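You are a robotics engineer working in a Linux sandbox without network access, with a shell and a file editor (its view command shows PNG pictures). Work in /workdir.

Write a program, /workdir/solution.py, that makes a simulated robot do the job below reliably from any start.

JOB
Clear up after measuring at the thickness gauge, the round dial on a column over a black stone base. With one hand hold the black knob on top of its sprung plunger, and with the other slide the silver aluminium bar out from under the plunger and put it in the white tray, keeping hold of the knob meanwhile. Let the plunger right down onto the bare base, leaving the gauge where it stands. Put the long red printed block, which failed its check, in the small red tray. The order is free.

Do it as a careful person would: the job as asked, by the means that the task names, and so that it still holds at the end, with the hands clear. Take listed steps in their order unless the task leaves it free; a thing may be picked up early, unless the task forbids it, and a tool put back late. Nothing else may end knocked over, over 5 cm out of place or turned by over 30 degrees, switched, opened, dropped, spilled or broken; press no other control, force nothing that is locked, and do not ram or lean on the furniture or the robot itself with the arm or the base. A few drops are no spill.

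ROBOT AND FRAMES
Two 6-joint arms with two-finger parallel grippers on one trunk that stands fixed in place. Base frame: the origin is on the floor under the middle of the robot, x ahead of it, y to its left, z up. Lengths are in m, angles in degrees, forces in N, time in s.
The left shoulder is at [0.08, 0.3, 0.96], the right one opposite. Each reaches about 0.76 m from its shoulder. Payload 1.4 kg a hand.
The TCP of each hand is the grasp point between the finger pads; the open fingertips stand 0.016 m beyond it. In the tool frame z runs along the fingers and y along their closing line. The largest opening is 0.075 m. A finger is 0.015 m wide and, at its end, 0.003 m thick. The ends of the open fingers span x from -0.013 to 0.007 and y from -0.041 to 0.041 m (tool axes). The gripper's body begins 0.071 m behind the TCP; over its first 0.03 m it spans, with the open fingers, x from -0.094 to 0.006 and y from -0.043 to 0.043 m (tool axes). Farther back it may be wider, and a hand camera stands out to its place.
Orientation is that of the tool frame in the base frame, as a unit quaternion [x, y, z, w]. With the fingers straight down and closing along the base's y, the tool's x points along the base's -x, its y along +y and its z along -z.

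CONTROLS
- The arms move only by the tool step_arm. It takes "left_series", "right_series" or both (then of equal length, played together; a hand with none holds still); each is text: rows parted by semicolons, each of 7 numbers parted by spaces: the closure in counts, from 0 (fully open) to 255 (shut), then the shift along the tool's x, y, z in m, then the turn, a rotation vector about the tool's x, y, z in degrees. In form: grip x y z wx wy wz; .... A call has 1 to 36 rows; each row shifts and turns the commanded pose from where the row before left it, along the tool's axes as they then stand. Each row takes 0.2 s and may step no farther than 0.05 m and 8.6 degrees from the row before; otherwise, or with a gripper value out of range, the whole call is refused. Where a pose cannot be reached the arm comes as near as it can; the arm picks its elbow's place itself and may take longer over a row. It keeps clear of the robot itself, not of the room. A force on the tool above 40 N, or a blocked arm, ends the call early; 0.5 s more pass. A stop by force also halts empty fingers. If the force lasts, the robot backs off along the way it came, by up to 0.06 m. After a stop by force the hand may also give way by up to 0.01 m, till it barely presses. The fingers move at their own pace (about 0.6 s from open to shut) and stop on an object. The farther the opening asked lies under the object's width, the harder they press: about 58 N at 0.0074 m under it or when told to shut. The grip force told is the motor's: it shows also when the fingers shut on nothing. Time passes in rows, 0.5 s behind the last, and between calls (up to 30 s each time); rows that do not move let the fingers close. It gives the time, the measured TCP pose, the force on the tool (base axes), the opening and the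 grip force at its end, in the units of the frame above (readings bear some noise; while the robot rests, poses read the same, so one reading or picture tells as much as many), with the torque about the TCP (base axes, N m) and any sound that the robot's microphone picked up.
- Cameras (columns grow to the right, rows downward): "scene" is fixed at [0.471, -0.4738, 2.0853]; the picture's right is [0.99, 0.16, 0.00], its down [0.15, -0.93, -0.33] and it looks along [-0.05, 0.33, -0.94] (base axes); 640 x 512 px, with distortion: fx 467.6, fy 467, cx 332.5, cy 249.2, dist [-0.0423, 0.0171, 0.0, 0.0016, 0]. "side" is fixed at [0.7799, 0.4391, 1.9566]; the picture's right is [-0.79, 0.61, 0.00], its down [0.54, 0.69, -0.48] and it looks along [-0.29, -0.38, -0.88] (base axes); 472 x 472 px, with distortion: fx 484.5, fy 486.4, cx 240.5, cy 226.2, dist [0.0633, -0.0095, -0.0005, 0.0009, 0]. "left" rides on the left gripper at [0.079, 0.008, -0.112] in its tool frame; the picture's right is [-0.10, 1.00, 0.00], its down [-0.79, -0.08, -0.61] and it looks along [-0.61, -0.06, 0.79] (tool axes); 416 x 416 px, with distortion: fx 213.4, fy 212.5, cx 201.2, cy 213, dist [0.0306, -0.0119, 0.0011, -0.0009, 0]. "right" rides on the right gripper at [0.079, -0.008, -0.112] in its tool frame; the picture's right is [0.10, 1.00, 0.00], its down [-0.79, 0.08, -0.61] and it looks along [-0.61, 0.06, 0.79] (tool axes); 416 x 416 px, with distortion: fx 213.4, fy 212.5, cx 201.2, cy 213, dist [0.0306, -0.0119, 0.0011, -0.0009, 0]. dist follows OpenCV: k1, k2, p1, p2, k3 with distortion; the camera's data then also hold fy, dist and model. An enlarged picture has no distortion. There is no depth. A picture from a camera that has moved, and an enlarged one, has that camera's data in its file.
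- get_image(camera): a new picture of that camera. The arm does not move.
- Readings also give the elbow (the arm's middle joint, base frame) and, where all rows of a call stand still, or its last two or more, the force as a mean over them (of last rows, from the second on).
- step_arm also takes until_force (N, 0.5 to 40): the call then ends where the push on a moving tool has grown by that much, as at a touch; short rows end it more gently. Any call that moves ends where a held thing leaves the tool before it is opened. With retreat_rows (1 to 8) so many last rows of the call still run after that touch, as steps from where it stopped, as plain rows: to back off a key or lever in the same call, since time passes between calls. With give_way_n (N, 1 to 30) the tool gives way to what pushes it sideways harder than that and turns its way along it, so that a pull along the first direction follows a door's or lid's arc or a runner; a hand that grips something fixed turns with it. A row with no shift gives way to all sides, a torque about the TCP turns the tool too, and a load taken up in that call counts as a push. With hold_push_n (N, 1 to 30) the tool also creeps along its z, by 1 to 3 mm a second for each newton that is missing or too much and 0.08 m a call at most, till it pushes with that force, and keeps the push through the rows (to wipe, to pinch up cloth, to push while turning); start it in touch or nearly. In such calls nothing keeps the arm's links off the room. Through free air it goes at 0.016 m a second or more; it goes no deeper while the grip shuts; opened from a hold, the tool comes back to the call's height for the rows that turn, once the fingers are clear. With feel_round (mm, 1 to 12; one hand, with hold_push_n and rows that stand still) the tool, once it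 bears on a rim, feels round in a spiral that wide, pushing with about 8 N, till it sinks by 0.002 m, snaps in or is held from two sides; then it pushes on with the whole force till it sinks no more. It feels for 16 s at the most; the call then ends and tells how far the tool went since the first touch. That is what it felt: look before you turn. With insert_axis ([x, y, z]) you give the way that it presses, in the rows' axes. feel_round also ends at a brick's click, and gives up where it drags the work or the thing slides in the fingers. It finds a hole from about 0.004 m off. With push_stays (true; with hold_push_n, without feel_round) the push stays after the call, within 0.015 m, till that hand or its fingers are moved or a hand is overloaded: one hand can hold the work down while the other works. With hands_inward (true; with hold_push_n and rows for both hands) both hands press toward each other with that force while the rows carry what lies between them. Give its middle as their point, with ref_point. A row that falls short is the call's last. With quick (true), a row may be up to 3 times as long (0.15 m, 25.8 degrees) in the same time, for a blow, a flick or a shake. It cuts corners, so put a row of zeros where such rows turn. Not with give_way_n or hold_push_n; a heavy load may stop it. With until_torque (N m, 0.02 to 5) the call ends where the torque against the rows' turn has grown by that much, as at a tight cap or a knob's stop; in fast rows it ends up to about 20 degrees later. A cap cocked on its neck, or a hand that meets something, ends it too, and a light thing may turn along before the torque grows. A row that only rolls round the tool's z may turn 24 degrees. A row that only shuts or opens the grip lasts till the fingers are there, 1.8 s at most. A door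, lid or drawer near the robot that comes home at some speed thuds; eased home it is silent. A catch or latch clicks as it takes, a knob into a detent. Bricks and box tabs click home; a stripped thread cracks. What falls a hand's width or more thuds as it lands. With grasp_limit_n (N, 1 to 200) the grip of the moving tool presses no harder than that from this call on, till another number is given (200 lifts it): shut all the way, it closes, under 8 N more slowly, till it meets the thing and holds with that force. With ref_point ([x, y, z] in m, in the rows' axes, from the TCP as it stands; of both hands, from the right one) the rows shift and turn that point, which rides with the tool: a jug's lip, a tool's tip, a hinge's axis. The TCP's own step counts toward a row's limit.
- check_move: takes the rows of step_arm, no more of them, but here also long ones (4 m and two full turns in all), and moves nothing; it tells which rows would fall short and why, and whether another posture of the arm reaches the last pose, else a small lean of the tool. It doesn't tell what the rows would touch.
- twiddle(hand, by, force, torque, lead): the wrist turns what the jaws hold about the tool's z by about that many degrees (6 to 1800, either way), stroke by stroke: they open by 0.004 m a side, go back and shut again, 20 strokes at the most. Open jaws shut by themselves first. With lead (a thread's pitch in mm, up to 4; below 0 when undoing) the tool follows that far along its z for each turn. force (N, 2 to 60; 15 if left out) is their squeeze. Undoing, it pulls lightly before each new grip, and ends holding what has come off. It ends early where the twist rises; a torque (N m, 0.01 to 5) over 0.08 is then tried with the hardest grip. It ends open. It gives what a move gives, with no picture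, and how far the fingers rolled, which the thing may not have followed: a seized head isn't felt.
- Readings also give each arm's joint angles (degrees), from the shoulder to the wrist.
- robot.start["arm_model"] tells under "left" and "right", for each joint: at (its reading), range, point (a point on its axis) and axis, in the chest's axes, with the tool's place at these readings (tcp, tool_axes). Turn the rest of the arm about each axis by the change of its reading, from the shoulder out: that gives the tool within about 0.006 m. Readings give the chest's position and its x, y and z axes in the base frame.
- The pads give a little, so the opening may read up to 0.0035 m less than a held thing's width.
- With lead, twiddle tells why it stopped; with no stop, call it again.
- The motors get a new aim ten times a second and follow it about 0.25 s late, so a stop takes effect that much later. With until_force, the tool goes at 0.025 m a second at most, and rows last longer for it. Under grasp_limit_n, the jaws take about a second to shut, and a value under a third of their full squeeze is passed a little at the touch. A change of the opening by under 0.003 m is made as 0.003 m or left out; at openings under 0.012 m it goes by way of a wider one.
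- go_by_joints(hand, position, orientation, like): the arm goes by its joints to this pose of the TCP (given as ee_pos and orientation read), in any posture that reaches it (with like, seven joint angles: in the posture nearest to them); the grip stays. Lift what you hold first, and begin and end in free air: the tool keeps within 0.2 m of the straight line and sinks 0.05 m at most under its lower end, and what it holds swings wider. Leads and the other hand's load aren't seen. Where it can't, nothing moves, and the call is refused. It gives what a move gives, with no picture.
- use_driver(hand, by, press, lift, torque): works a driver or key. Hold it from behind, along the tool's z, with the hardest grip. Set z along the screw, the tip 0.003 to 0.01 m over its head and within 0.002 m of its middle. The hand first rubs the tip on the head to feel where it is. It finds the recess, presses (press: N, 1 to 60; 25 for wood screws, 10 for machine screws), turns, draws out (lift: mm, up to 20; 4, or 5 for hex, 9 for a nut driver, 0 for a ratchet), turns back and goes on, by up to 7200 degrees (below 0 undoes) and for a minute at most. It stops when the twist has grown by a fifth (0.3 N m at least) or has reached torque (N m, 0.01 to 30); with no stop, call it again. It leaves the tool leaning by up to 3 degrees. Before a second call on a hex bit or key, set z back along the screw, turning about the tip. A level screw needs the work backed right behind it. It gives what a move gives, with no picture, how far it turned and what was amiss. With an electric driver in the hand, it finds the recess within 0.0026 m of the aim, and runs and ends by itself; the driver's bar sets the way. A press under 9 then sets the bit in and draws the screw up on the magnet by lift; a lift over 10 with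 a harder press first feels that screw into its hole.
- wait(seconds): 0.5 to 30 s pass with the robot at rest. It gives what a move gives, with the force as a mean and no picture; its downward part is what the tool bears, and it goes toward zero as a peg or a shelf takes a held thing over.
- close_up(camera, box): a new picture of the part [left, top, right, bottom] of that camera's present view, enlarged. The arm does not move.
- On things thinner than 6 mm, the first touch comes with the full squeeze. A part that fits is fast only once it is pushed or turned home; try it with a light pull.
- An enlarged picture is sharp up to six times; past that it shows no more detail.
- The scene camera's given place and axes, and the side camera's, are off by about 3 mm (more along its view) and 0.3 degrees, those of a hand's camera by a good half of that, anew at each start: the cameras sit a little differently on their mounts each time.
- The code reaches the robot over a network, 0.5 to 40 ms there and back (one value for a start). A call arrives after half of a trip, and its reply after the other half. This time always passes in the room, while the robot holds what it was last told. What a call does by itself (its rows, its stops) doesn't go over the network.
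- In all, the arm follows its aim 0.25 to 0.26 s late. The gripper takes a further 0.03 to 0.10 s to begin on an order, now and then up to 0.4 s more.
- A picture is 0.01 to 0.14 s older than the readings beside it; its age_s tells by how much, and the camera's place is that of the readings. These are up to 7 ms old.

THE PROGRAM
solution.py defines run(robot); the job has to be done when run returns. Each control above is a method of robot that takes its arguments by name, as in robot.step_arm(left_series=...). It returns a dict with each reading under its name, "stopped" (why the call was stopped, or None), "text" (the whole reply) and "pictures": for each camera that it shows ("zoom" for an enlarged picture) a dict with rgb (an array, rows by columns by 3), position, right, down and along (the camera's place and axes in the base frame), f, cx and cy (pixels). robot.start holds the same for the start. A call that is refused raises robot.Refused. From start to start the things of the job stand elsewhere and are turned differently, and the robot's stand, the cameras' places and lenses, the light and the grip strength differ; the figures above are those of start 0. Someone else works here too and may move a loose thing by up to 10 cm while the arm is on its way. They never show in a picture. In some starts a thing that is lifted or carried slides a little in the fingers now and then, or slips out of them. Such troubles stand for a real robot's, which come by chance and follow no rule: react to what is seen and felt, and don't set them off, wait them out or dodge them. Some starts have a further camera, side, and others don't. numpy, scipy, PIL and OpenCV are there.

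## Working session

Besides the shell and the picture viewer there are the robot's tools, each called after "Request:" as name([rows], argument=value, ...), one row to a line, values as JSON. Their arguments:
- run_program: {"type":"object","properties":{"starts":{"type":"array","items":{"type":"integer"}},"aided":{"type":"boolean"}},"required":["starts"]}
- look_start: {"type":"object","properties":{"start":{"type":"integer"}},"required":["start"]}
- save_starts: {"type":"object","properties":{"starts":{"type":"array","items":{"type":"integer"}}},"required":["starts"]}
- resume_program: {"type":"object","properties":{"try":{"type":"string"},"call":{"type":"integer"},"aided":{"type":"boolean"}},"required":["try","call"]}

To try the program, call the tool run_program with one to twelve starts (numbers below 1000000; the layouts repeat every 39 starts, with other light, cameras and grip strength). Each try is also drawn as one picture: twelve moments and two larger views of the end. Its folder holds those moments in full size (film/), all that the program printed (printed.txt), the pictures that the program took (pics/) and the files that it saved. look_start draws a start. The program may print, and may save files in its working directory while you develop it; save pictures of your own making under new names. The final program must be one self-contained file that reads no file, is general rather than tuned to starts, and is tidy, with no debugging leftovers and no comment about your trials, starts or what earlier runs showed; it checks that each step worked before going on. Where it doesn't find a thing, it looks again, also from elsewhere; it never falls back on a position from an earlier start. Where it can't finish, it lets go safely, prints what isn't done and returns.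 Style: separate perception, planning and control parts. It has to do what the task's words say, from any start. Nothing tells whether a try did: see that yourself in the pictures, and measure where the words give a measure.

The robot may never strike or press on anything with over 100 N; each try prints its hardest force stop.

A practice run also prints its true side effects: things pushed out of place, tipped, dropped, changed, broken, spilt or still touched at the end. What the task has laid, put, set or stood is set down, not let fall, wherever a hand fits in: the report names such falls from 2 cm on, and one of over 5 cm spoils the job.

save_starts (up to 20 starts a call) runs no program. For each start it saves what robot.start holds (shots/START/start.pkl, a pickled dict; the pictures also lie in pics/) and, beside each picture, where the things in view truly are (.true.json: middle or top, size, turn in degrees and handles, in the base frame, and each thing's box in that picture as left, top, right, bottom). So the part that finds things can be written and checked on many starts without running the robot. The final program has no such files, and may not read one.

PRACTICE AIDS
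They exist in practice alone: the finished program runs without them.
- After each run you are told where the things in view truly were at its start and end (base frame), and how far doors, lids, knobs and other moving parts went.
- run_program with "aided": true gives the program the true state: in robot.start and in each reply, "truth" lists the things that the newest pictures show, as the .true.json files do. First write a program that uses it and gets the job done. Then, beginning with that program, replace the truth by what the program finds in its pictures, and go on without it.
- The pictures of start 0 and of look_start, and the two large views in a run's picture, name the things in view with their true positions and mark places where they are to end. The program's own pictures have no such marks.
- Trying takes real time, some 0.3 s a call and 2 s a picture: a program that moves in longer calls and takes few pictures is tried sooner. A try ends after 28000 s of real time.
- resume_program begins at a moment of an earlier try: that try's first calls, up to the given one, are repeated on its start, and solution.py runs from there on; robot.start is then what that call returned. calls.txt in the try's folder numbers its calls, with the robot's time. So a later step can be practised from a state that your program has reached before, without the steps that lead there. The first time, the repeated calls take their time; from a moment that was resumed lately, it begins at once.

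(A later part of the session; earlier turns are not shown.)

View /workdir/runs/011_start118/film.png

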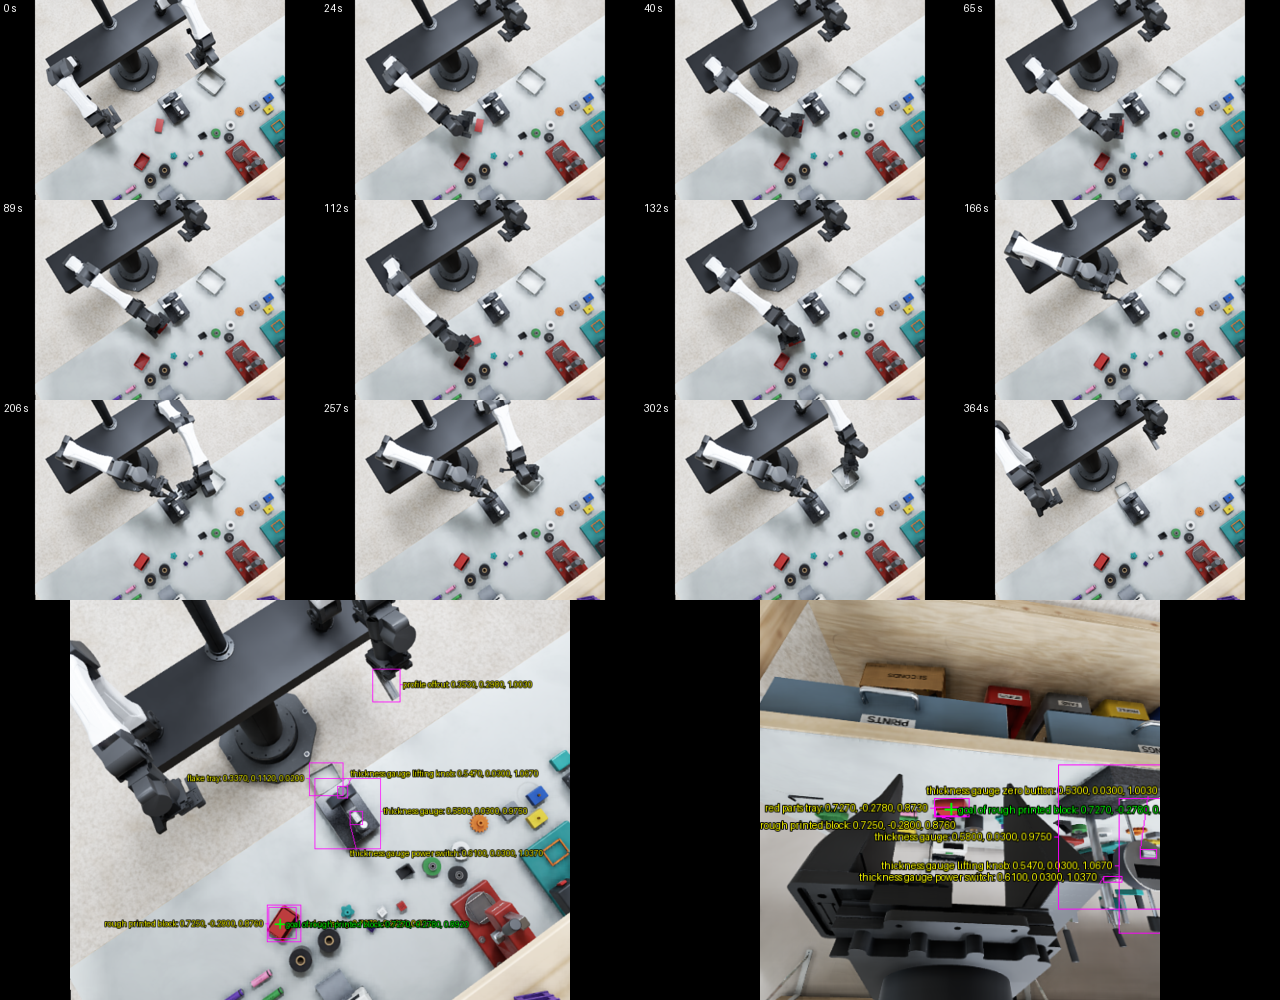

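```bash
cd /workdir/dev; wc -l src/*; cat mk.sh; cat src/10_geometry.py src/15_arm.py
```

```text
  309 src/10_geometry.py
  142 src/15_arm.py
  225 src/20_picture.py
   77 src/25_search.py
  234 src/30_eyes.py
  138 src/40_paths.py
  252 src/45_plans.py
  161 src/50_control.py
  449 src/60_job.py
 1987 total
#!/bin/bash
cd /workdir/dev; if [ "$1" = final ]; then cat src/*.py > ../solution.py; else cat src/*.py hooks.py > ../solution.py; fi; python -c "import ast;ast.parse(open('/workdir/solution.py').read())"; wc -l ../solution.py
import collections
import contextlib
import itertools

import cv2
import numpy as np
from scipy.spatial.transform import Rotation

# ======================================================================================
# Geometry: poses, solids and the shapes of the things
# ======================================================================================

BENCH = 0.86                       # height of the bench top
X, Y, Z = np.eye(3)


def turn(axis, degrees):
    """Rotation matrix about a unit axis."""
    return cv2.Rodrigues(np.radians(degrees) * np.asarray(axis, float))[0]


def pose(rotation=np.eye(3), place=(0, 0, 0)):
    T = np.eye(4)
    T[:3, :3], T[:3, 3] = rotation, place
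    return T


def standing(x, y, yaw, z=BENCH):
    return pose(turn(Z, yaw), (x, y, z))


def inverse(T):
    return pose(T[:3, :3].T, -T[:3, :3].T @ T[:3, 3])


def apply(T, points):
    return np.asarray(points) @ T[:3, :3].T + T[:3, 3]


def shifted(T, shift):
    return pose(T[:3, :3], T[:3, 3] + shift)


def swivel(point, degrees):
    """A turn about the upright line through a point."""
    rotation = turn(Z, degrees)
    return pose(rotation, point - rotation @ point)


def yaw_of(T):
    return np.degrees(np.arctan2(T[1, 0], T[0, 0]))


def difference(A, B):
    """The shift (m) and the rotation vector (degrees) that lead from A to B, in base axes."""
    spin = Rotation.from_matrix(B[:3, :3] @ A[:3, :3].T).as_rotvec()
    return B[:3, 3] - A[:3, 3], np.degrees(spin)


def apart(A, B):
    shift, spin = difference(A, B)
    return np.linalg.norm(shift), np.linalg.norm(spin)


def moved(T, shift, spin):
    return pose(turn(spin, 1) @ T[:3, :3], T[:3, 3] + shift)


def between(A, B, share):
    shift, spin = difference(A, B)
    return moved(A, share * shift, share * spin)


def along_line(a, b, spacing):
    """Evenly spread points on a line, each with the line's direction."""
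    a, b = np.asarray(a, float), np.asarray(b, float)
    length = np.linalg.norm(b - a)
    count = max(1, int(length / spacing))
    points = a + np.outer((np.arange(count) + 0.5) / count, b - a)
    return np.hstack([points, np.tile((b - a) / length, (count, 1))])


def along_outline(half_x, half_y, radius, z, spacing):
    """Points and directions round a level rectangle with rounded corners (or a circle)."""
    samples = []
    cx, cy = half_x - radius, half_y - radius
    centres = np.array([(cx, cy, z), (-cx, cy, z), (-cx, -cy, z), (cx, -cy, z)])
    count = max(1, int(radius * np.pi / 2 / spacing))
    for k in range(4):
        angle = (k + (np.arange(count) + 0.5) / count) * np.pi / 2
        out = np.stack([np.cos(angle), np.sin(angle), 0 * angle], 1)
        samples.append(np.hstack([centres[k] + radius * out, np.cross(Z, out)]))
        side = radius * turn(Z, 90 * (k + 1))[:, 0]
        a, b = centres[k] + side, centres[(k + 1) % 4] + side
        if np.linalg.norm(b - a) > spacing:
            samples.append(along_line(a, b, spacing))
    return np.vstack(samples)


class Box:
    """A box, given by its extents in the frame of its thing, or in a frame set in that."""

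    def __init__(self, x, y, z, drawn=True, frame=np.eye(4)):
        extent = np.array([x, y, z], float)
        self.frame = frame @ pose(place=extent.mean(1))
        self.half = (extent[:, 1] - extent[:, 0]) / 2
        self.drawn = drawn

    def corners(self):
        return apply(self.frame, self.half * list(itertools.product((-1, 1), repeat=3)))

    def excess(self, p):
        return np.abs(p) - self.half

    def distance(self, points):
        over = self.excess(apply(inverse(self.frame), points))
        return np.linalg.norm(np.maximum(over, 0), axis=1) + np.minimum(over.max(1), 0)

    def passage(self, eye, rays, half):
        """Where rays from the eye enter and leave, as shares of their length."""
        a, b = (-half - eye) / rays, (half - eye) / rays
        return np.minimum(a, b).max(1), np.maximum(a, b).min(1)

    def hides(self, eye, points):
        to_own = inverse(self.frame)
        eye = apply(to_own, eye)
        rays = apply(to_own, points) - eye + 1e-9
        enter, leave = self.passage(eye, rays, np.maximum(self.half - 0.0003, 0.0002))
        return (enter < leave) & (enter < 1) & (leave > 0)

    def own_edges(self, eye, spacing):
        lines = []
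        for axis in range(3):
            for signs in itertools.product((-1, 1), repeat=2):
                middle = np.insert(signs, axis, 0) * self.half
                reach = np.eye(3)[axis] * max(self.half[axis] - 0.0015, 0.0005)
                lines.append(along_line(middle - reach, middle + reach, spacing))
        return np.vstack(lines)

    def edges(self, eye, spacing):
        own = self.own_edges(apply(inverse(self.frame), eye), spacing)
        return np.hstack([apply(self.frame, own[:, :3]), own[:, 3:] @ self.frame[:3, :3].T])


class Cylinder(Box):
    """A cylinder, upright unless it is given another rotation."""

    def __init__(self, centre, radius, length, rotation=np.eye(3)):
        self.frame = pose(rotation, centre)
        self.half = np.array([radius, radius, length / 2])
        self.drawn = True

    def excess(self, p):
        return np.stack([np.hypot(p[:, 0], p[:, 1]), np.abs(p[:, 2])], 1) - self.half[1:]

    def passage(self, eye, rays, half):
        enter, leave = super().passage(eye, rays, half)
        a, b = (rays[:, :2] ** 2).sum(1), rays[:, :2] @ eye[:2]
        root = np.sqrt(np.maximum(b * b - a * (eye[:2] @ eye[:2] - half[0] ** 2), 0))
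        return np.maximum(enter, (-b - root) / a), np.minimum(leave, (-b + root) / a)

    def own_edges(self, eye, spacing):
        radius, _, end = self.half
        lines = [along_outline(radius, radius, radius, z, spacing) for z in (-end, end)]
        away = np.hypot(eye[0], eye[1])
        if away > radius:
            for sign in (-1, 1):
                angle = np.arctan2(eye[1], eye[0]) + sign * np.arccos(radius / away)
                at = radius * np.array([np.cos(angle), np.sin(angle), 0])
                lines.append(along_line(at - end * Z, at + end * Z, spacing))
        return np.vstack(lines)


class Wire(Box):
    """A line through some points; it shows, but hides nothing."""

    def __init__(self, points):
        self.frame, self.points, self.drawn = pose(), points, True

    def hides(self, eye, points):
        return np.zeros(len(points), bool)

    def own_edges(self, eye, spacing):
        return np.vstack([along_line(a, b, spacing) for a, b in zip(self.points, self.points[1:])])


class Fillet:
    """A rounded edge that runs level round a rectangle with rounded corners."""

    def __init__(self, half_x, half_y, rounding, z, radius):
        self.outline, self.radius = (half_x - radius, half_y - radius, rounding - radius, z), radius

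    def edges(self, eye, spacing):
        line = along_outline(*self.outline, spacing)
        aside = np.cross(line[:, 3:], line[:, :3] - eye)
        aside = np.pad(self.radius * aside / np.linalg.norm(aside, axis=1, keepdims=True), ((0, 0), (0, 3)))
        return np.vstack([line + aside, line - aside]) if self.radius else line


class Flanks:
    """The upright silhouettes of a wall that runs round a rectangle with rounded corners."""

    def __init__(self, half_x, half_y, rounding, low, high):
        self.ring, self.rise = along_outline(half_x, half_y, rounding, low, 0.001)[:, :3], (high - low) * Z

    def edges(self, eye, spacing):
        rays = self.ring - eye
        bearing = np.arctan2(rays @ np.cross(Z, eye), -rays[:, :2] @ eye[:2])
        return np.vstack([along_line(at, at + self.rise, spacing)
                          for at in self.ring[[bearing.argmin(), bearing.argmax()]]])


class Thing:
    """Solids and further visible outlines, with a pose whose origin is the middle of the foot."""

    def __init__(self, name, colour, size, solids, outlines=()):
        self.name, self.colour, self.size = name, colour, np.array(size)
        self.solids, self.outlines = solids, list(outlines)
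        self.pose = None

    def at(self, T):
        other = Thing(self.name, self.colour, self.size, self.solids, self.outlines)
        other.pose = T
        return other

    @property
    def middle(self):
        return apply(self.pose, self.size[2] / 2 * Z)

    def resting(self, z=BENCH):
        """The thing as it would lie on a level surface right under it."""
        return self.at(standing(*self.middle[:2], yaw_of(self.pose), z))

    def corners(self):
        return apply(self.pose, np.vstack([solid.corners() for solid in self.solids]))

    def distance(self, points):
        own = apply(inverse(self.pose), points)
        return np.min([solid.distance(own) for solid in self.solids], axis=0)

    def hides(self, eye, points):
        to_own = inverse(self.pose)
        eye, own = apply(to_own, eye), apply(to_own, points)
        return np.any([solid.hides(eye, own) for solid in self.solids], axis=0)

    def edges(self, eye, spacing):
        """Points on all edges that could show from the eye, and the edges' directions there."""
        eye = apply(inverse(self.pose), eye)
        parts = [solid for solid in self.solids if solid.drawn] + self.outlines
        own = np.vstack([part.edges(eye, spacing) for part in parts])
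        return apply(self.pose, own[:, :3]), own[:, 3:] @ self.pose[:3, :3].T


def lies_in(thing, tray):
    """Whether a thing lies flat on the floor of a tray."""
    own = apply(inverse(tray.pose), thing.corners())
    return (np.abs(own[:, :2]) < tray.size[:2] / 2 + 0.002).all() and own[:, 2].max() < thing.size[2] + 0.01


def is_over(thing, other):
    """Whether the middle of a thing is over the footprint of another."""
    return bool((np.abs(apply(inverse(other.pose), thing.middle)[:2]) < other.size[:2] / 2).all())


def tray(name, colour, size, wall, rounding, foot, floor_shows):
    a, b, height = size[0] / 2, size[1] / 2, size[2]
    upright = (foot, height - wall / 4)
    solids = [Box((foot - a, a - foot), (foot - b, b - foot), (0, TRAY_FLOOR), False)]
    ring = np.array([(a, rounding - b), (a, b - rounding), (a - rounding, b), (rounding - a, b)])
    ring = np.vstack([ring, -ring])
    for start, (dx, dy) in zip(ring, np.roll(ring, -1, 0) - ring):
        frame = standing(*start, np.degrees(np.arctan2(dy, dx)), 0)
        solids.append(Box((0, np.hypot(dx, dy)), (0, wall), upright, False, frame))
    outlines = [Fillet(a, b, rounding, height - wall / 2, wall / 2), Fillet(a, b, rounding, foot, foot),
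                Flanks(a, b, rounding, *upright)]
    if floor_shows:
        outlines.append(Fillet(a - wall, b - wall, rounding - wall, TRAY_FLOOR, 0))
    return Thing(name, colour, size, solids, outlines)


# The gauge's x points from the dial's face to the column. Its plunger is a thing of its
# own, with the origin under the foot.
STONE = 0.04                       # height of the gauge's base
PLUNGER_X = -0.033
KNOB_HEIGHT = 0.2045               # of the knob's middle over the plunger's foot
KNOB_WIDTH = 0.022
PLUNGER_TRAVEL = 0.04
GAUGE = Thing("gauge", "black", (0.16, 0.11, 0.23), [
    Box((-0.08, 0.08), (-0.055, 0.055), (0, STONE)),
    Cylinder((0.056, 0, 0.135), 0.009, 0.19),                             # column
    Box((-0.021, 0.07), (-0.013, 0.013), (0.152, 0.1715)),                # arm
    Box((0.014, 0.046), (-0.011, 0.011), (0.17, 0.184), False),           # power switch
    Cylinder((-0.034, 0, 0.16), 0.0382, 0.026, turn(Y, 90)),              # dial
    Box((-0.0478, -0.047), (-0.0265, 0.0265), (0.16, 0.182)),             # display
    Box((-0.053, -0.047), (-0.009, 0.009), (0.137, 0.149), False)])       # zero button
PLUNGER = Thing("plunger", "black", (KNOB_WIDTH, KNOB_WIDTH, 0.214), [
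    Cylinder((0, 0, 0.0015), 0.004, 0.003),
    Cylinder((0, 0, 0.1), 0.0023, 0.192),
    Cylinder((0, 0, KNOB_HEIGHT), 0.0109, 0.018)])
BAR = Thing("bar", "pale", (0.12, 0.02, 0.02), [
    Box((-0.06, 0.06), (-0.01, 0.01), (0, 0.02)),
    Box((-0.0595, 0.0595), (-0.003, 0.003), (0, 0.02)),                   # the slots' edges
    Box((-0.0595, 0.0595), (-0.01, 0.01), (0.007, 0.013))])
BLOCK = Thing("block", "red", (0.07, 0.04, 0.025), [Box((-0.035, 0.035), (-0.02, 0.02), (0, 0.025))])
TRAY_WALL, TRAY_FLOOR = 0.0023, 0.003
WHITE_TRAY = tray("white tray", "pale", (0.13, 0.11, 0.0396), 0.0018, 0.0098, 0.0023, False)
RED_TRAY = tray("red tray", "red", (0.08, 0.056, 0.026), TRAY_WALL, 0.0057, 0.0022, True)


# ======================================================================================
# Geometry: the arms
# ======================================================================================

JOINT_LOW = np.array([-148, -88, 15, -88, 2, -118.0])          # the elbow's: just short of straight
JOINT_HIGH = np.array([173, 118, 175, 88, 178, 118.0])
UPPER_ARM, FOREARM, WRIST = np.array([0, 0, 0.264]), np.array([0.245, 0, 0.06]), np.array([0.074, 0, 0])
SHOULDER_OFFSET = 0.02
WRIST_TO_TCP = np.array([0.044, 0, 0.1663])
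LEVEL_TOOL = np.array([[0, 0, 1.0], [0, 1, 0], [-1, 0, 0]])    # fingers ahead, camera below
OPEN = 0.075
PAD = np.array([-0.002, 0, 0.008])                             # middle of the fingers' ends

# A finger's outline in the tool frame: x, z and its thickness there.
FINGER = 0.001 * np.array([(-9, 16, 3), (6, 16, 3), (7, 0, 5.5), (8, -10, 8), (9, -25, 15), (12, -42, 18),
                           (10, -70, 20), (-40, -70, 20), (-90, -70, 12), (-88, -55, 10), (-64, -45, 9),
                           (-44, -31, 7), (-31, -18, 5), (-16, 6, 4)])
# The rest of the hand as spheres in the tool frame: x, y, z and radius.
PALM = 0.001 * np.array([(x, y, -82, 12) for x in (-83, -50, -17) for y in (-40, -14, 14, 40)]
                        + [(-44, 0, z, 32) for z in (-112, -138, -166)] + [(-86, 0, -105, 17)])
CAMERA_STALK = 0.001 * np.array([(x, 0, -123, 12) for x in (0, 20, 40, 60)]
                                + [(90, y, -123, 16) for y in (-9, 9)])
# The open fingers as a hand's camera sees them.
SILHOUETTE = 0.001 * np.array([(4.9, 52, -25.6), (5.6, 45, -10.5), (5.7, 40.1, 15.8), (5.3, 37.7, 15.6),
                               (-5, 37.6, 15.6), (-15.9, 37.8, 4.4), (-32.7, 38.4, -18.1)])
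FINGERS = Thing("fingers", "black", (0, 0, 0), [Wire(SILHOUETTE * (1, side, 1)) for side in (-1, 1)])


def tool_rotation(heading, pitch, roll=0.0):
    """Fingers pointing along a compass heading, pitched down from the level, and rolled."""
    return turn(Z, heading) @ turn(Y, pitch) @ turn(X, roll) @ LEVEL_TOOL


def heading_and_pitch(T):
    """Of a tool whose fingers close along a level line."""
    ahead = np.cross(T[:3, 1], Z)
    return np.degrees([np.arctan2(ahead[1], ahead[0]), np.arctan2(-T[2, 2], T[:3, 2] @ ahead)])


def backed(T, distance):
    """A pose of such a tool moved level, against its heading."""
    return shifted(T, distance * np.cross(Z, T[:3, 1]))


def finger_points(outline, opening, side):
    """The inner and outer face of one finger in the tool frame."""
    x, z, thickness = outline.T
    return np.vstack([np.stack([x, side * (opening / 2 + out * thickness), z], 1) for out in (0, 1)])


def as_spheres(points):
    return np.pad(points, ((0, 0), (0, 1)))


def hand_spheres(opening, spacing=0.009, padding=0.0):
    """The hand in the tool frame; the padding goes round all of it but the fingers."""
    rim = np.vstack([np.linspace(a, b, int(np.hypot(*(b - a)[:2]) / spacing) + 1, endpoint=False)
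                     for a, b in zip(FINGER, np.roll(FINGER, -1, 0))])
    fingers = np.vstack([finger_points(rim, opening, side) for side in (-1, 1)])
    return np.vstack([as_spheres(fingers), np.vstack([PALM, CAMERA_STALK]) + (0, 0, 0, padding)])


def carried(T, spheres):
    return np.hstack([apply(T, spheres[:, :3]), spheres[:, 3:]])


class Arm:
    """Kinematics of one arm; joint angles are the six moving ones as read, in degrees. Its
    errors are the six joints' offsets, a shift of the whole arm and a turn of the tool."""

    def __init__(self, side, errors=np.zeros(12)):
        self.side, self.errors = side, errors
        self.mirror = -1 if side == "left" else 1
        self.root = np.array([0.06, -0.3 * self.mirror, 0.96]) + errors[6:9]
        self.skew = turn(errors[9:], 1)

    def links(self, q):
        """Shoulder, elbow, the wrist's two joints, the wrist motor's axis, and the tool's pose."""
        q = q + self.errors[:6]
        R = turn(Z, self.mirror * q[0])
        shoulder = self.root + SHOULDER_OFFSET * R[:, 0]
        elbow = shoulder + R @ turn(Y, q[1]) @ UPPER_ARM
        bend = elbow + R @ turn(Y, q[1] + q[2] - 90) @ FOREARM
        R = R @ turn(Y, q[1] + q[2] + q[3] - 90)
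        wrist = bend + R @ WRIST
        tool = R @ turn(Z, self.mirror * (90 - q[4])) @ turn(X, self.mirror * q[5]) @ LEVEL_TOOL
        return shoulder, elbow, bend, wrist, R[:, 2], pose(tool @ self.skew, wrist + tool @ WRIST_TO_TCP)

    def tool(self, q):
        return self.links(q)[-1]

    def joints(self, T):
        """The joint angles for a pose of the tool, or None where the arm is too short."""
        tool = T[:3, :3] @ self.skew.T
        wrist = T[:3, 3] - tool @ WRIST_TO_TCP - self.root
        heading = np.degrees(np.arctan2(wrist[1], wrist[0]))
        N = turn(Z, -heading) @ tool @ LEVEL_TOOL.T
        pitch, swing = np.arctan2(-N[2, 0], N[0, 0]), np.arcsin(np.clip(N[1, 0], -1, 1))
        out = np.hypot(*wrist[:2]) - SHOULDER_OFFSET - WRIST[0] * np.cos(pitch)
        up = wrist[2] + WRIST[0] * np.sin(pitch)
        a, b = np.linalg.norm(UPPER_ARM), np.linalg.norm(FOREARM)
        cosine = (out * out + up * up - a * a - b * b) / (2 * a * b)
        if abs(cosine) > 1:
            return None
        fold = np.arccos(cosine)
        lean = np.arctan2(out, up) - np.arctan2(b * np.sin(fold), a + b * cosine)
        elbow = fold + np.arctan2(FOREARM[2], FOREARM[0])
        q = np.degrees([0, lean, elbow, pitch - lean - elbow + np.pi / 2, np.pi / 2 - self.mirror * swing,
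                        self.mirror * np.arctan2(-N[1, 2], N[1, 1])])
        q[0] = self.mirror * heading
        return q - self.errors[:6]

    def nudged(self, q, goal, weights, steps):
        """Joint angles near q that bring the tool closer to a goal. The weights rate what it
        misses the goal by, the steps are changes of the joints that count as much."""
        def miss(angles):
            return weights @ np.concatenate(difference(self.tool(angles), goal))

        now = miss(q)
        slopes = np.array([(now - miss(q + 0.1 * step)) / 0.1 for step in np.diag(steps)]).T
        return q + steps * np.linalg.solve(slopes.T @ slopes + np.eye(6), slopes.T @ now)

    def heading_to(self, point):
        return np.degrees(np.arctan2(*(point - self.root)[1::-1]))

    def link_spheres(self, q):
        """Spheres round the arm from the shoulder to the wrist."""
        shoulder, elbow, bend, wrist, motor, _ = self.links(q)
        centres = np.vstack([np.linspace(shoulder, elbow, 6), np.linspace(elbow, bend, 7)[1:],
                             (bend + wrist) / 2, wrist + 0.056 * motor])
        return np.hstack([centres, np.array([[0.045] * 4 + [0.055] * 4 + [0.042] * 4 + [0.042, 0.04]]).T])

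    def spheres(self, q, hand):
        """Spheres round the whole arm; hand holds those of the hand, in the tool frame."""
        return np.vstack([carried(self.tool(q), hand), self.link_spheres(q)])


def joint_room(q):
    """Degrees left to the nearest end of a joint's range."""
    return -np.inf if q is None else min((q - JOINT_LOW).min(), (JOINT_HIGH - q).min())
```

```bash
cd /workdir/dev; cat src/60_job.py
```

```text
# ======================================================================================
# Control: the skills
# ======================================================================================

FIRM_GRIP, KNOB_GRIP = 40, 20      # N


class Worker:
    """What one hand can do with the help of the eyes."""

    def __init__(self, hand, eyes):
        self.hand, self.eyes = hand, eyes
        self.width = None          # of what it holds
        self.knob = None           # while it holds the knob: its pose with the plunger right down

    # ---- getting about

    def space(self, *ignored):
        return Space(self.eyes.others(*ignored), self.eyes.bench, self.eyes.rig.other(self.hand).spheres())

    def travel(self, q):
        """Goes to a posture clear of everything; with a load, as low as it can."""
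        hand = self.hand
        if joint_room(q) < 0:
            raise Setback(f"the {hand.side} arm does not reach that far")
        way = (hand.arm, hand.joints, q, hand.shape(), self.space())
        if hand.load:
            hand.move(low_path(*way) or find_path(*way, 0.012), CARRY)
            self.check_load()
        else:
            hand.move(find_path(*way) or find_path(*way, 0.012), TRAVEL)

    def withdraw(self):
        hand, space = self.hand, self.space()
        if space.clearance(hand.arm, hand.joints, hand.shape()) < (0.008 if hand.load else 0.02):
            hand.move(way_out(hand.arm, hand.joints, hand.shape(), space), SLOW)

    def park(self, swing=0):
        self.withdraw()
        self.travel(REST + (swing, 0, 0, 0, 0, 0))

    # ---- looking

    def locate(self, kind):
        """Finds a thing from above; if need be a little later, with the arm out of the way, or
        with the hand's own camera."""
        if self.eyes.find(kind):
            return
        self.eyes.rig.wait(1.5)
        if self.eyes.find(kind):
            return
        if self.hand.load:
            self.stop_over(None)
        for swing in (0, -40, 25):
            self.park(swing)
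            if self.eyes.find(kind) or self.eyes.search(kind, self.hand.side):
                return
        raise Setback(f"the {kind.name} is not to be seen")

    def look(self, *kinds, spread=0.002):
        seen = self.eyes.look(self.hand, *kinds, spread=spread)
        if not seen:
            self.eyes.doubt(kinds[0])
            raise Setback(f"the {kinds[0].name} is not where it was")
        return seen

    def view(self, point, heading, pitch, *kinds, spread=0.003):
        """Looks at things from a distance."""
        self.travel(viewpoint(self.hand.arm, point, heading, pitch, self.space()))
        return self.look(*kinds, spread=spread)

    def align(self, wanted, tolerances, *kinds):
        """Looks and corrects until the hand is seen to be at the pose that wanted() gives."""
        hand = self.hand
        for _ in range(6):
            goal = wanted()
            weights = strictness(goal, *tolerances)
            if max(np.divide(apart(hand.pose, goal), (CREEP, 3))) > 1:
                hand.creep(goal, weights, 0)
            hand.settle(goal, 1.3 * weights)
            self.look(*kinds, spread=0.001)
            if hand.miss(wanted(), weights) <= 1:
                return
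        if hand.miss(wanted(), weights) > 2:
            raise Setback(f"the {hand.side} hand does not line up with the {kinds[0].name}")

    def descend(self, stops, tolerances):
        """Creeps down through some poses, and gives up at the first that it stays above."""
        hand = self.hand
        for goal in stops:
            hand.creep(goal, strictness(goal, *tolerances, 0.003), 2)
            if hand.pose[2, 3] > goal[2, 3] + 0.005:
                hand.glide(shifted(hand.pose, HOVER * Z))
                raise Setback(f"something is in the way of the {hand.side} hand")

    # ---- picking and placing

    def take(self, kind, width):
        hand = self.hand
        hand.shut(FIRM_GRIP)
        if not hand.grips(width):
            raise Setback(f"the {kind.name} is not squarely between the fingers")
        hand.load, self.width = gripped(self.eyes[kind], hand.pose), width
        self.eyes.forget(kind)

    def check_load(self):
        if not self.hand.grips(self.width):
            raise Setback(f"the {self.hand.load.name} has slipped out of the fingers")

    def fallen(self):
        """The load as it comes to lie if it leaves the fingers now."""
        held, levels = self.hand.held, ((GAUGE, STONE), (WHITE_TRAY, TRAY_FLOOR), (RED_TRAY, TRAY_FLOOR))
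        under = [level for kind, level in levels if self.eyes.knows(kind) and is_over(held, self.eyes[kind])]
        return held.resting(BENCH + max(under, default=0))

    def let_go(self, room):
        self.check_load()
        self.eyes.keep(self.fallen())
        self.hand.open(self.width + room)

    def pick(self, kind, tray):
        """Takes a thing off the bench, in a way that serves for the tray."""
        hand, eyes = self.hand, self.eyes

        def choose(near=None):
            grasp = choose_grasp(hand.arm, eyes[kind], eyes[tray], self.space(kind), near)
            if grasp is None:
                raise Setback(f"the {kind.name} or the {tray.name} is out of reach")
            return grasp

        def over(height):
            return shifted(eyes[kind].pose @ grasp.tool, height * Z)

        grasp = choose()
        hand.open()
        self.view(eyes[kind].middle, *heading_and_pitch(over(0)), kind)
        if not eyes.find(tray):
            raise Setback(f"the {tray.name} is not where it was")
        grasp = choose(near=over(0))
        hand.open(grasp.opening)
        self.travel(hand.arm.joints(over(GRIP_DEPTH + 1.5 * HOVER)))
        self.look(kind)
        across = np.clip((grasp.opening - grasp.width) / 6, 0.0008, 0.002)
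        self.align(lambda: over(GRIP_DEPTH + HOVER), (0.003, across, 0.003), kind)
        self.descend([over(GRIP_DEPTH / 2), over(0)], (0.003, 1.5 * across))
        self.take(kind, grasp.width)
        hand.glide(shifted(hand.pose, 0.033 * Z))

    def lay(self, tray):
        """Lays the load in a tray; False if it is not held in a way that serves for that."""
        hand, eyes = self.hand, self.eyes

        def plan(near=None):
            berth, cost = placement(hand.arm, hand.load, self.width, eyes[tray], self.space(), near)
            return berth if cost < (AWKWARD if near is None else 2 * AWKWARD) else None

        def tool(load_pose, height=0.0):
            return shifted(eyes[tray].pose @ load_pose @ inverse(hand.load.pose), height * Z)

        berth = plan()
        if berth:
            self.travel(hand.arm.joints(tool(berth.entry, 1.6 * HOVER)))
            self.look(tray, spread=0.003)
            berth = plan(near=tool(berth.release))
        if berth is None:
            return False
        self.align(lambda: tool(berth.entry, HOVER), (*berth.tolerance, 0.003), tray)
        self.check_load()
        stops = [tool(between(berth.entry, berth.release, share)) for share in (0, 0.5, 1)]
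        self.descend(stops, 1.3 * np.array(berth.tolerance))
        self.let_go(LET_GO)
        hand.creep(shifted(hand.pose, 0.012 * Z), strictness(hand.pose, 0.003, 0.002, 0.005), 0)
        hand.glide(shifted(hand.pose, (BENCH + tray.size[2] + 0.025 - hand.pose[2, 3]) * Z))
        return True

    def stop_over(self, tray):
        """Sets the load down on the bench; given a tray, so that it can be taken anew for that."""
        hand = self.hand
        T, _ = stopover(hand.arm, hand.load, tray and self.eyes[tray], self.space(), hand.held.middle)
        if T is None:
            raise Setback(f"there is no good place for the {hand.load.name}")
        self.travel(hand.arm.joints(shifted(T, 0.025 * Z)))
        hand.creep(shifted(T, -0.003 * Z), strictness(T, 0.004, 0.004, 0.003), 1)
        self.let_go(0.02)
        self.withdraw()

    def sees_inside(self, kind, tray):
        """Whether the hand's camera finds a thing lying flat in a tray."""
        for spread in (0.002, 0.005):
            if kind in self.look(tray, kind, spread=spread):
                return lies_in(self.eyes[kind], self.eyes[tray])
        self.eyes.doubt(kind)
        return False

    def put(self, kind, tray):
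        """One go at getting a thing into a tray, from wherever it is now."""
        hand, eyes = self.hand, self.eyes
        for _ in range(4):
            self.locate(tray)
            if not hand.load:
                if eyes.knows(kind) and is_over(eyes[kind], eyes[tray]):
                    self.view(eyes[tray].middle, hand.arm.heading_to(eyes[tray].middle), 75, tray)
                    if self.sees_inside(kind, tray):
                        return
                if not (eyes.trusts(kind) and is_over(eyes[kind], eyes[tray])):
                    self.locate(kind)
                self.pick(kind, tray)
            if not self.lay(tray):
                self.stop_over(tray)
            elif self.sees_inside(kind, tray):
                return
        raise Setback(f"the {kind.name} does not lie in the {tray.name}")

    # ---- the knob

    def hold_knob(self):
        hand, eyes = self.hand, self.eyes

        def knob(back=0.0):
            T = eyes[PLUNGER].pose @ grip
            return shifted(T, -back * T[:3, 2])

        grip, _ = knob_grasp(hand.arm, eyes[PLUNGER], self.space(PLUNGER))
        if grip is None:
            raise Setback("the knob is out of reach")
        hand.open()
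        self.withdraw()
        self.view(eyes[GAUGE].middle + 0.02 * Z, heading_and_pitch(knob())[0], 42, *eyes.gauge_parts())
        self.travel(hand.arm.joints(knob(0.045)))
        self.look(GAUGE, PLUNGER)
        hand.glide(knob())
        self.look(GAUGE, PLUNGER)
        self.align(knob, (0.003, 0.001, 0.002), GAUGE, PLUNGER)
        hand.shut(KNOB_GRIP)
        if not hand.grips(KNOB_WIDTH):
            raise Setback("the knob is not between the fingers")
        self.knob = shifted(hand.pose, (BENCH + STONE - eyes[PLUNGER].pose[2, 3]) * Z)

    def move_plunger(self, height):
        """Moves the plunger's foot toward a height over the base; gives the height that it got to."""
        hand, goal = self.hand, shifted(self.knob, height * Z)
        self.check_knob()
        hand.creep(goal, strictness(goal, 0.002, 0.0015, 0.002), 3)
        self.check_knob()
        reached = hand.pose[2, 3] - self.knob[2, 3]
        self.eyes.keep(plunger_on(self.eyes[GAUGE].pose, reached))
        return reached

    def check_knob(self):
        if not self.hand.grips(KNOB_WIDTH):
            raise Setback("the knob has slipped out of the fingers")

    def plunger_rest(self):
        """The height over the base of what lies under the plunger."""
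        under = apply(self.eyes[GAUGE].pose, [(PLUNGER_X, 0, STONE + 0.01)])
        return BAR.size[2] if self.eyes.knows(BAR) and self.eyes[BAR].distance(under)[0] < 0.003 else 0.0

    def lower_plunger(self):
        """Lowers the plunger until it bears on what is under it, lets go, and gives the height
        that it is then seen at."""
        hand, rest = self.hand, self.plunger_rest()
        for beyond in (0.005, 0.01):
            if self.move_plunger(rest - beyond) > rest - beyond + 0.0025:
                break
        self.leave_knob()
        self.look(GAUGE, PLUNGER, spread=0.003)
        return self.eyes[PLUNGER].pose[2, 3] - BENCH - STONE

    def leave_knob(self):
        self.hand.open()
        self.knob = None
        self.eyes.keep(plunger_on(self.eyes[GAUGE].pose, self.plunger_rest()))
        self.hand.glide(shifted(self.hand.pose, -0.05 * self.hand.pose[:3, 2]))

    # ---- the bar on the gauge

    def choose_end(self):
        grasp, _ = end_grasp(self.hand.arm, self.eyes[BAR], self.space(BAR))
        if grasp is None:
            raise Setback("the bar is out of reach")
        return grasp

    def reach_for_bar(self):
        """Brings the open fingers round the end of the bar."""
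        hand, eyes = self.hand, self.eyes
        T = eyes[BAR].pose @ self.choose_end().tool
        hand.open()
        if BAR not in self.view(T[:3, 3], *heading_and_pitch(T), GAUGE, BAR, PLUNGER) and not eyes.trusts(BAR):
            eyes.forget(BAR)
            raise Setback("the bar is not on the gauge")
        grasp = self.choose_end()
        hand.open(grasp.opening)
        self.travel(hand.arm.joints(shifted(backed(eyes[BAR].pose @ grasp.tool, 0.035), 0.008 * Z)))
        self.close_in(grasp)

    def close_in(self, grasp):
        self.look(GAUGE, BAR, PLUNGER)
        self.align(lambda: self.eyes[BAR].pose @ grasp.tool, (0.002, 0.0015, 0.002), GAUGE, BAR, PLUNGER)

    def slide_bar_out(self):
        """Draws the bar as far as the base bears it, takes it anew nearer to its middle and draws
        it clear of the plunger."""
        hand, eyes = self.hand, self.eyes
        self.take(BAR, BAR.size[1])
        shift = last_rest(hand.held, eyes[GAUGE], hand.pose)
        if np.linalg.norm(shift) > 0.012:
            hand.creep(shifted(hand.pose, shift + 0.002 * Z), strictness(hand.pose, 0.003, 0.002, 0.002), 2)
            self.let_go(0.02)
            self.close_in(self.choose_end())
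            self.take(BAR, BAR.size[1])
        start = hand.pose
        behind = (hand.held.corners() - eyes[PLUNGER].middle) @ np.cross(start[:3, 1], Z)
        way = max(behind.max(), 0) + 0.016
        hand.creep(shifted(backed(start, way), 0.004 * Z), strictness(start, 0.003, 0.002, 0.002), 0)
        hand.glide(shifted(backed(start, way + 0.024), 0.016 * Z))

    # ---- after a setback

    def recover(self):
        """Opens fingers that have lost what they held, and gets clear of things."""
        hand = self.hand
        if self.knob is not None:
            if not hand.grips(KNOB_WIDTH):
                self.leave_knob()
            return
        if hand.closure == 255 and not (hand.load and hand.grips(self.width)):
            if hand.load:
                self.eyes.keep(self.fallen())
                self.eyes.doubt(hand.load)
            hand.open(hand.opening + 0.025)
        self.withdraw()

    def stand_down(self):
        """Gently gives up whatever the hand still holds."""
        if self.knob is not None:
            self.lower_plunger()
        elif self.hand.load:
            self.stop_over(None)


# ======================================================================================
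# The job
# ======================================================================================

class Job:
    def __init__(self, robot):
        self.rig = Rig(robot)
        self.eyes = Eyes(self.rig)
        self.workers = [Worker(hand, self.eyes) for hand in self.rig.hands.values()]

    def persist(self, step, *arguments, tries=5):
        """Carries out a step, anew after each setback. Gives the last setback if all tries fail."""
        for _ in range(tries):
            try:
                step(*arguments)
                return None
            except Setback as setback:
                reason = setback
            for worker in self.workers:
                with contextlib.suppress(Setback):
                    worker.recover()
        return reason

    def nearest(self, *kinds):
        """The worker that has the shortest reach to all of these things."""
        places = [self.eyes[kind].middle for kind in kinds if self.eyes.knows(kind)]
        return min(self.workers, key=lambda worker: max(
            (np.linalg.norm(place - worker.hand.arm.root) for place in places), default=0))

    def survey(self):
        """Draws the arms back and finds the gauge, and with it the bench; notes the other things."""
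        for hand in self.rig.hands.values():
            hand.move([hand.joints, REST + (hand.joints[0], 0, 0, 0, 0, 0)], TRAVEL)
        self.workers[-1].locate(GAUGE)
        self.eyes.bench = self.eyes[GAUGE].pose @ pose(place=-GAUGE.size[0] / 2 * X)
        for kind in (RED_TRAY, BLOCK, WHITE_TRAY):
            self.eyes.find(kind)

    def clear_block(self):
        busy = [worker for worker in self.workers if worker.hand.load]
        (busy[0] if busy else self.nearest(BLOCK, RED_TRAY)).put(BLOCK, RED_TRAY)

    def cast(self):
        """Who holds the knob, and who takes the bar."""
        def cost(pair):
            holder, puller = pair
            return (knob_grasp(holder.hand.arm, self.eyes[PLUNGER], holder.space(PLUNGER))[1]
                    + end_grasp(puller.hand.arm, self.eyes[BAR], puller.space(BAR))[1])

        least, pair = min(((cost(pair), pair) for pair in itertools.permutations(self.workers)), key=lambda item: item[0])
        if least == np.inf:
            raise Setback("the hands cannot reach both the knob and the bar")
        return pair

    def clear_gauge(self, holder, puller):
        """One go at getting the bar into its tray while the knob is held."""
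        eyes = self.eyes
        if holder.knob is None:
            if holder.plunger_rest():
                holder.locate(GAUGE)
            puller.locate(WHITE_TRAY)
            holder.hold_knob()
        if eyes.knows(BAR) and is_over(eyes[BAR], eyes[GAUGE]):
            puller.reach_for_bar()
            if holder.move_plunger(BAR.size[2] + KNOB_LIFT) < BAR.size[2] + KNOB_LIFT / 2:
                raise Setback("the plunger does not come up")
            puller.slide_bar_out()
        puller.put(BAR, WHITE_TRAY)

    def finish_gauge(self, holder):
        if holder.knob is None:
            holder.hold_knob()
        if holder.lower_plunger() > 0.005:
            raise Setback("the plunger is not down on the base")

    def report(self, what, setback):
        if setback:
            print(f"Not done: {what}, because {setback}.")
        return not setback

    def release_all(self):
        for worker in sorted(self.workers, key=lambda worker: worker.knob is not None):
            self.report(f"freeing the {worker.hand.side} hand", self.persist(worker.stand_down))

    def work(self):
        if not self.report("anything", self.persist(self.survey, tries=2)):
            return
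        self.report("putting the block in the red tray", self.persist(self.clear_block, tries=7))
        self.release_all()
        try:
            holder, puller = self.cast()
        except Setback as setback:
            self.report("clearing the gauge", setback)
            return
        if self.report("putting the bar in the white tray", self.persist(self.clear_gauge, holder, puller, tries=7)):
            self.persist(puller.park)
            self.report("lowering the plunger", self.persist(self.finish_gauge, holder, tries=2))

    def run(self):
        try:
            self.work()
        finally:
            self.release_all()
            for worker in self.workers:
                self.report(f"drawing back the {worker.hand.side} arm", self.persist(worker.park))


def run(robot):
    Job(robot).run()
```

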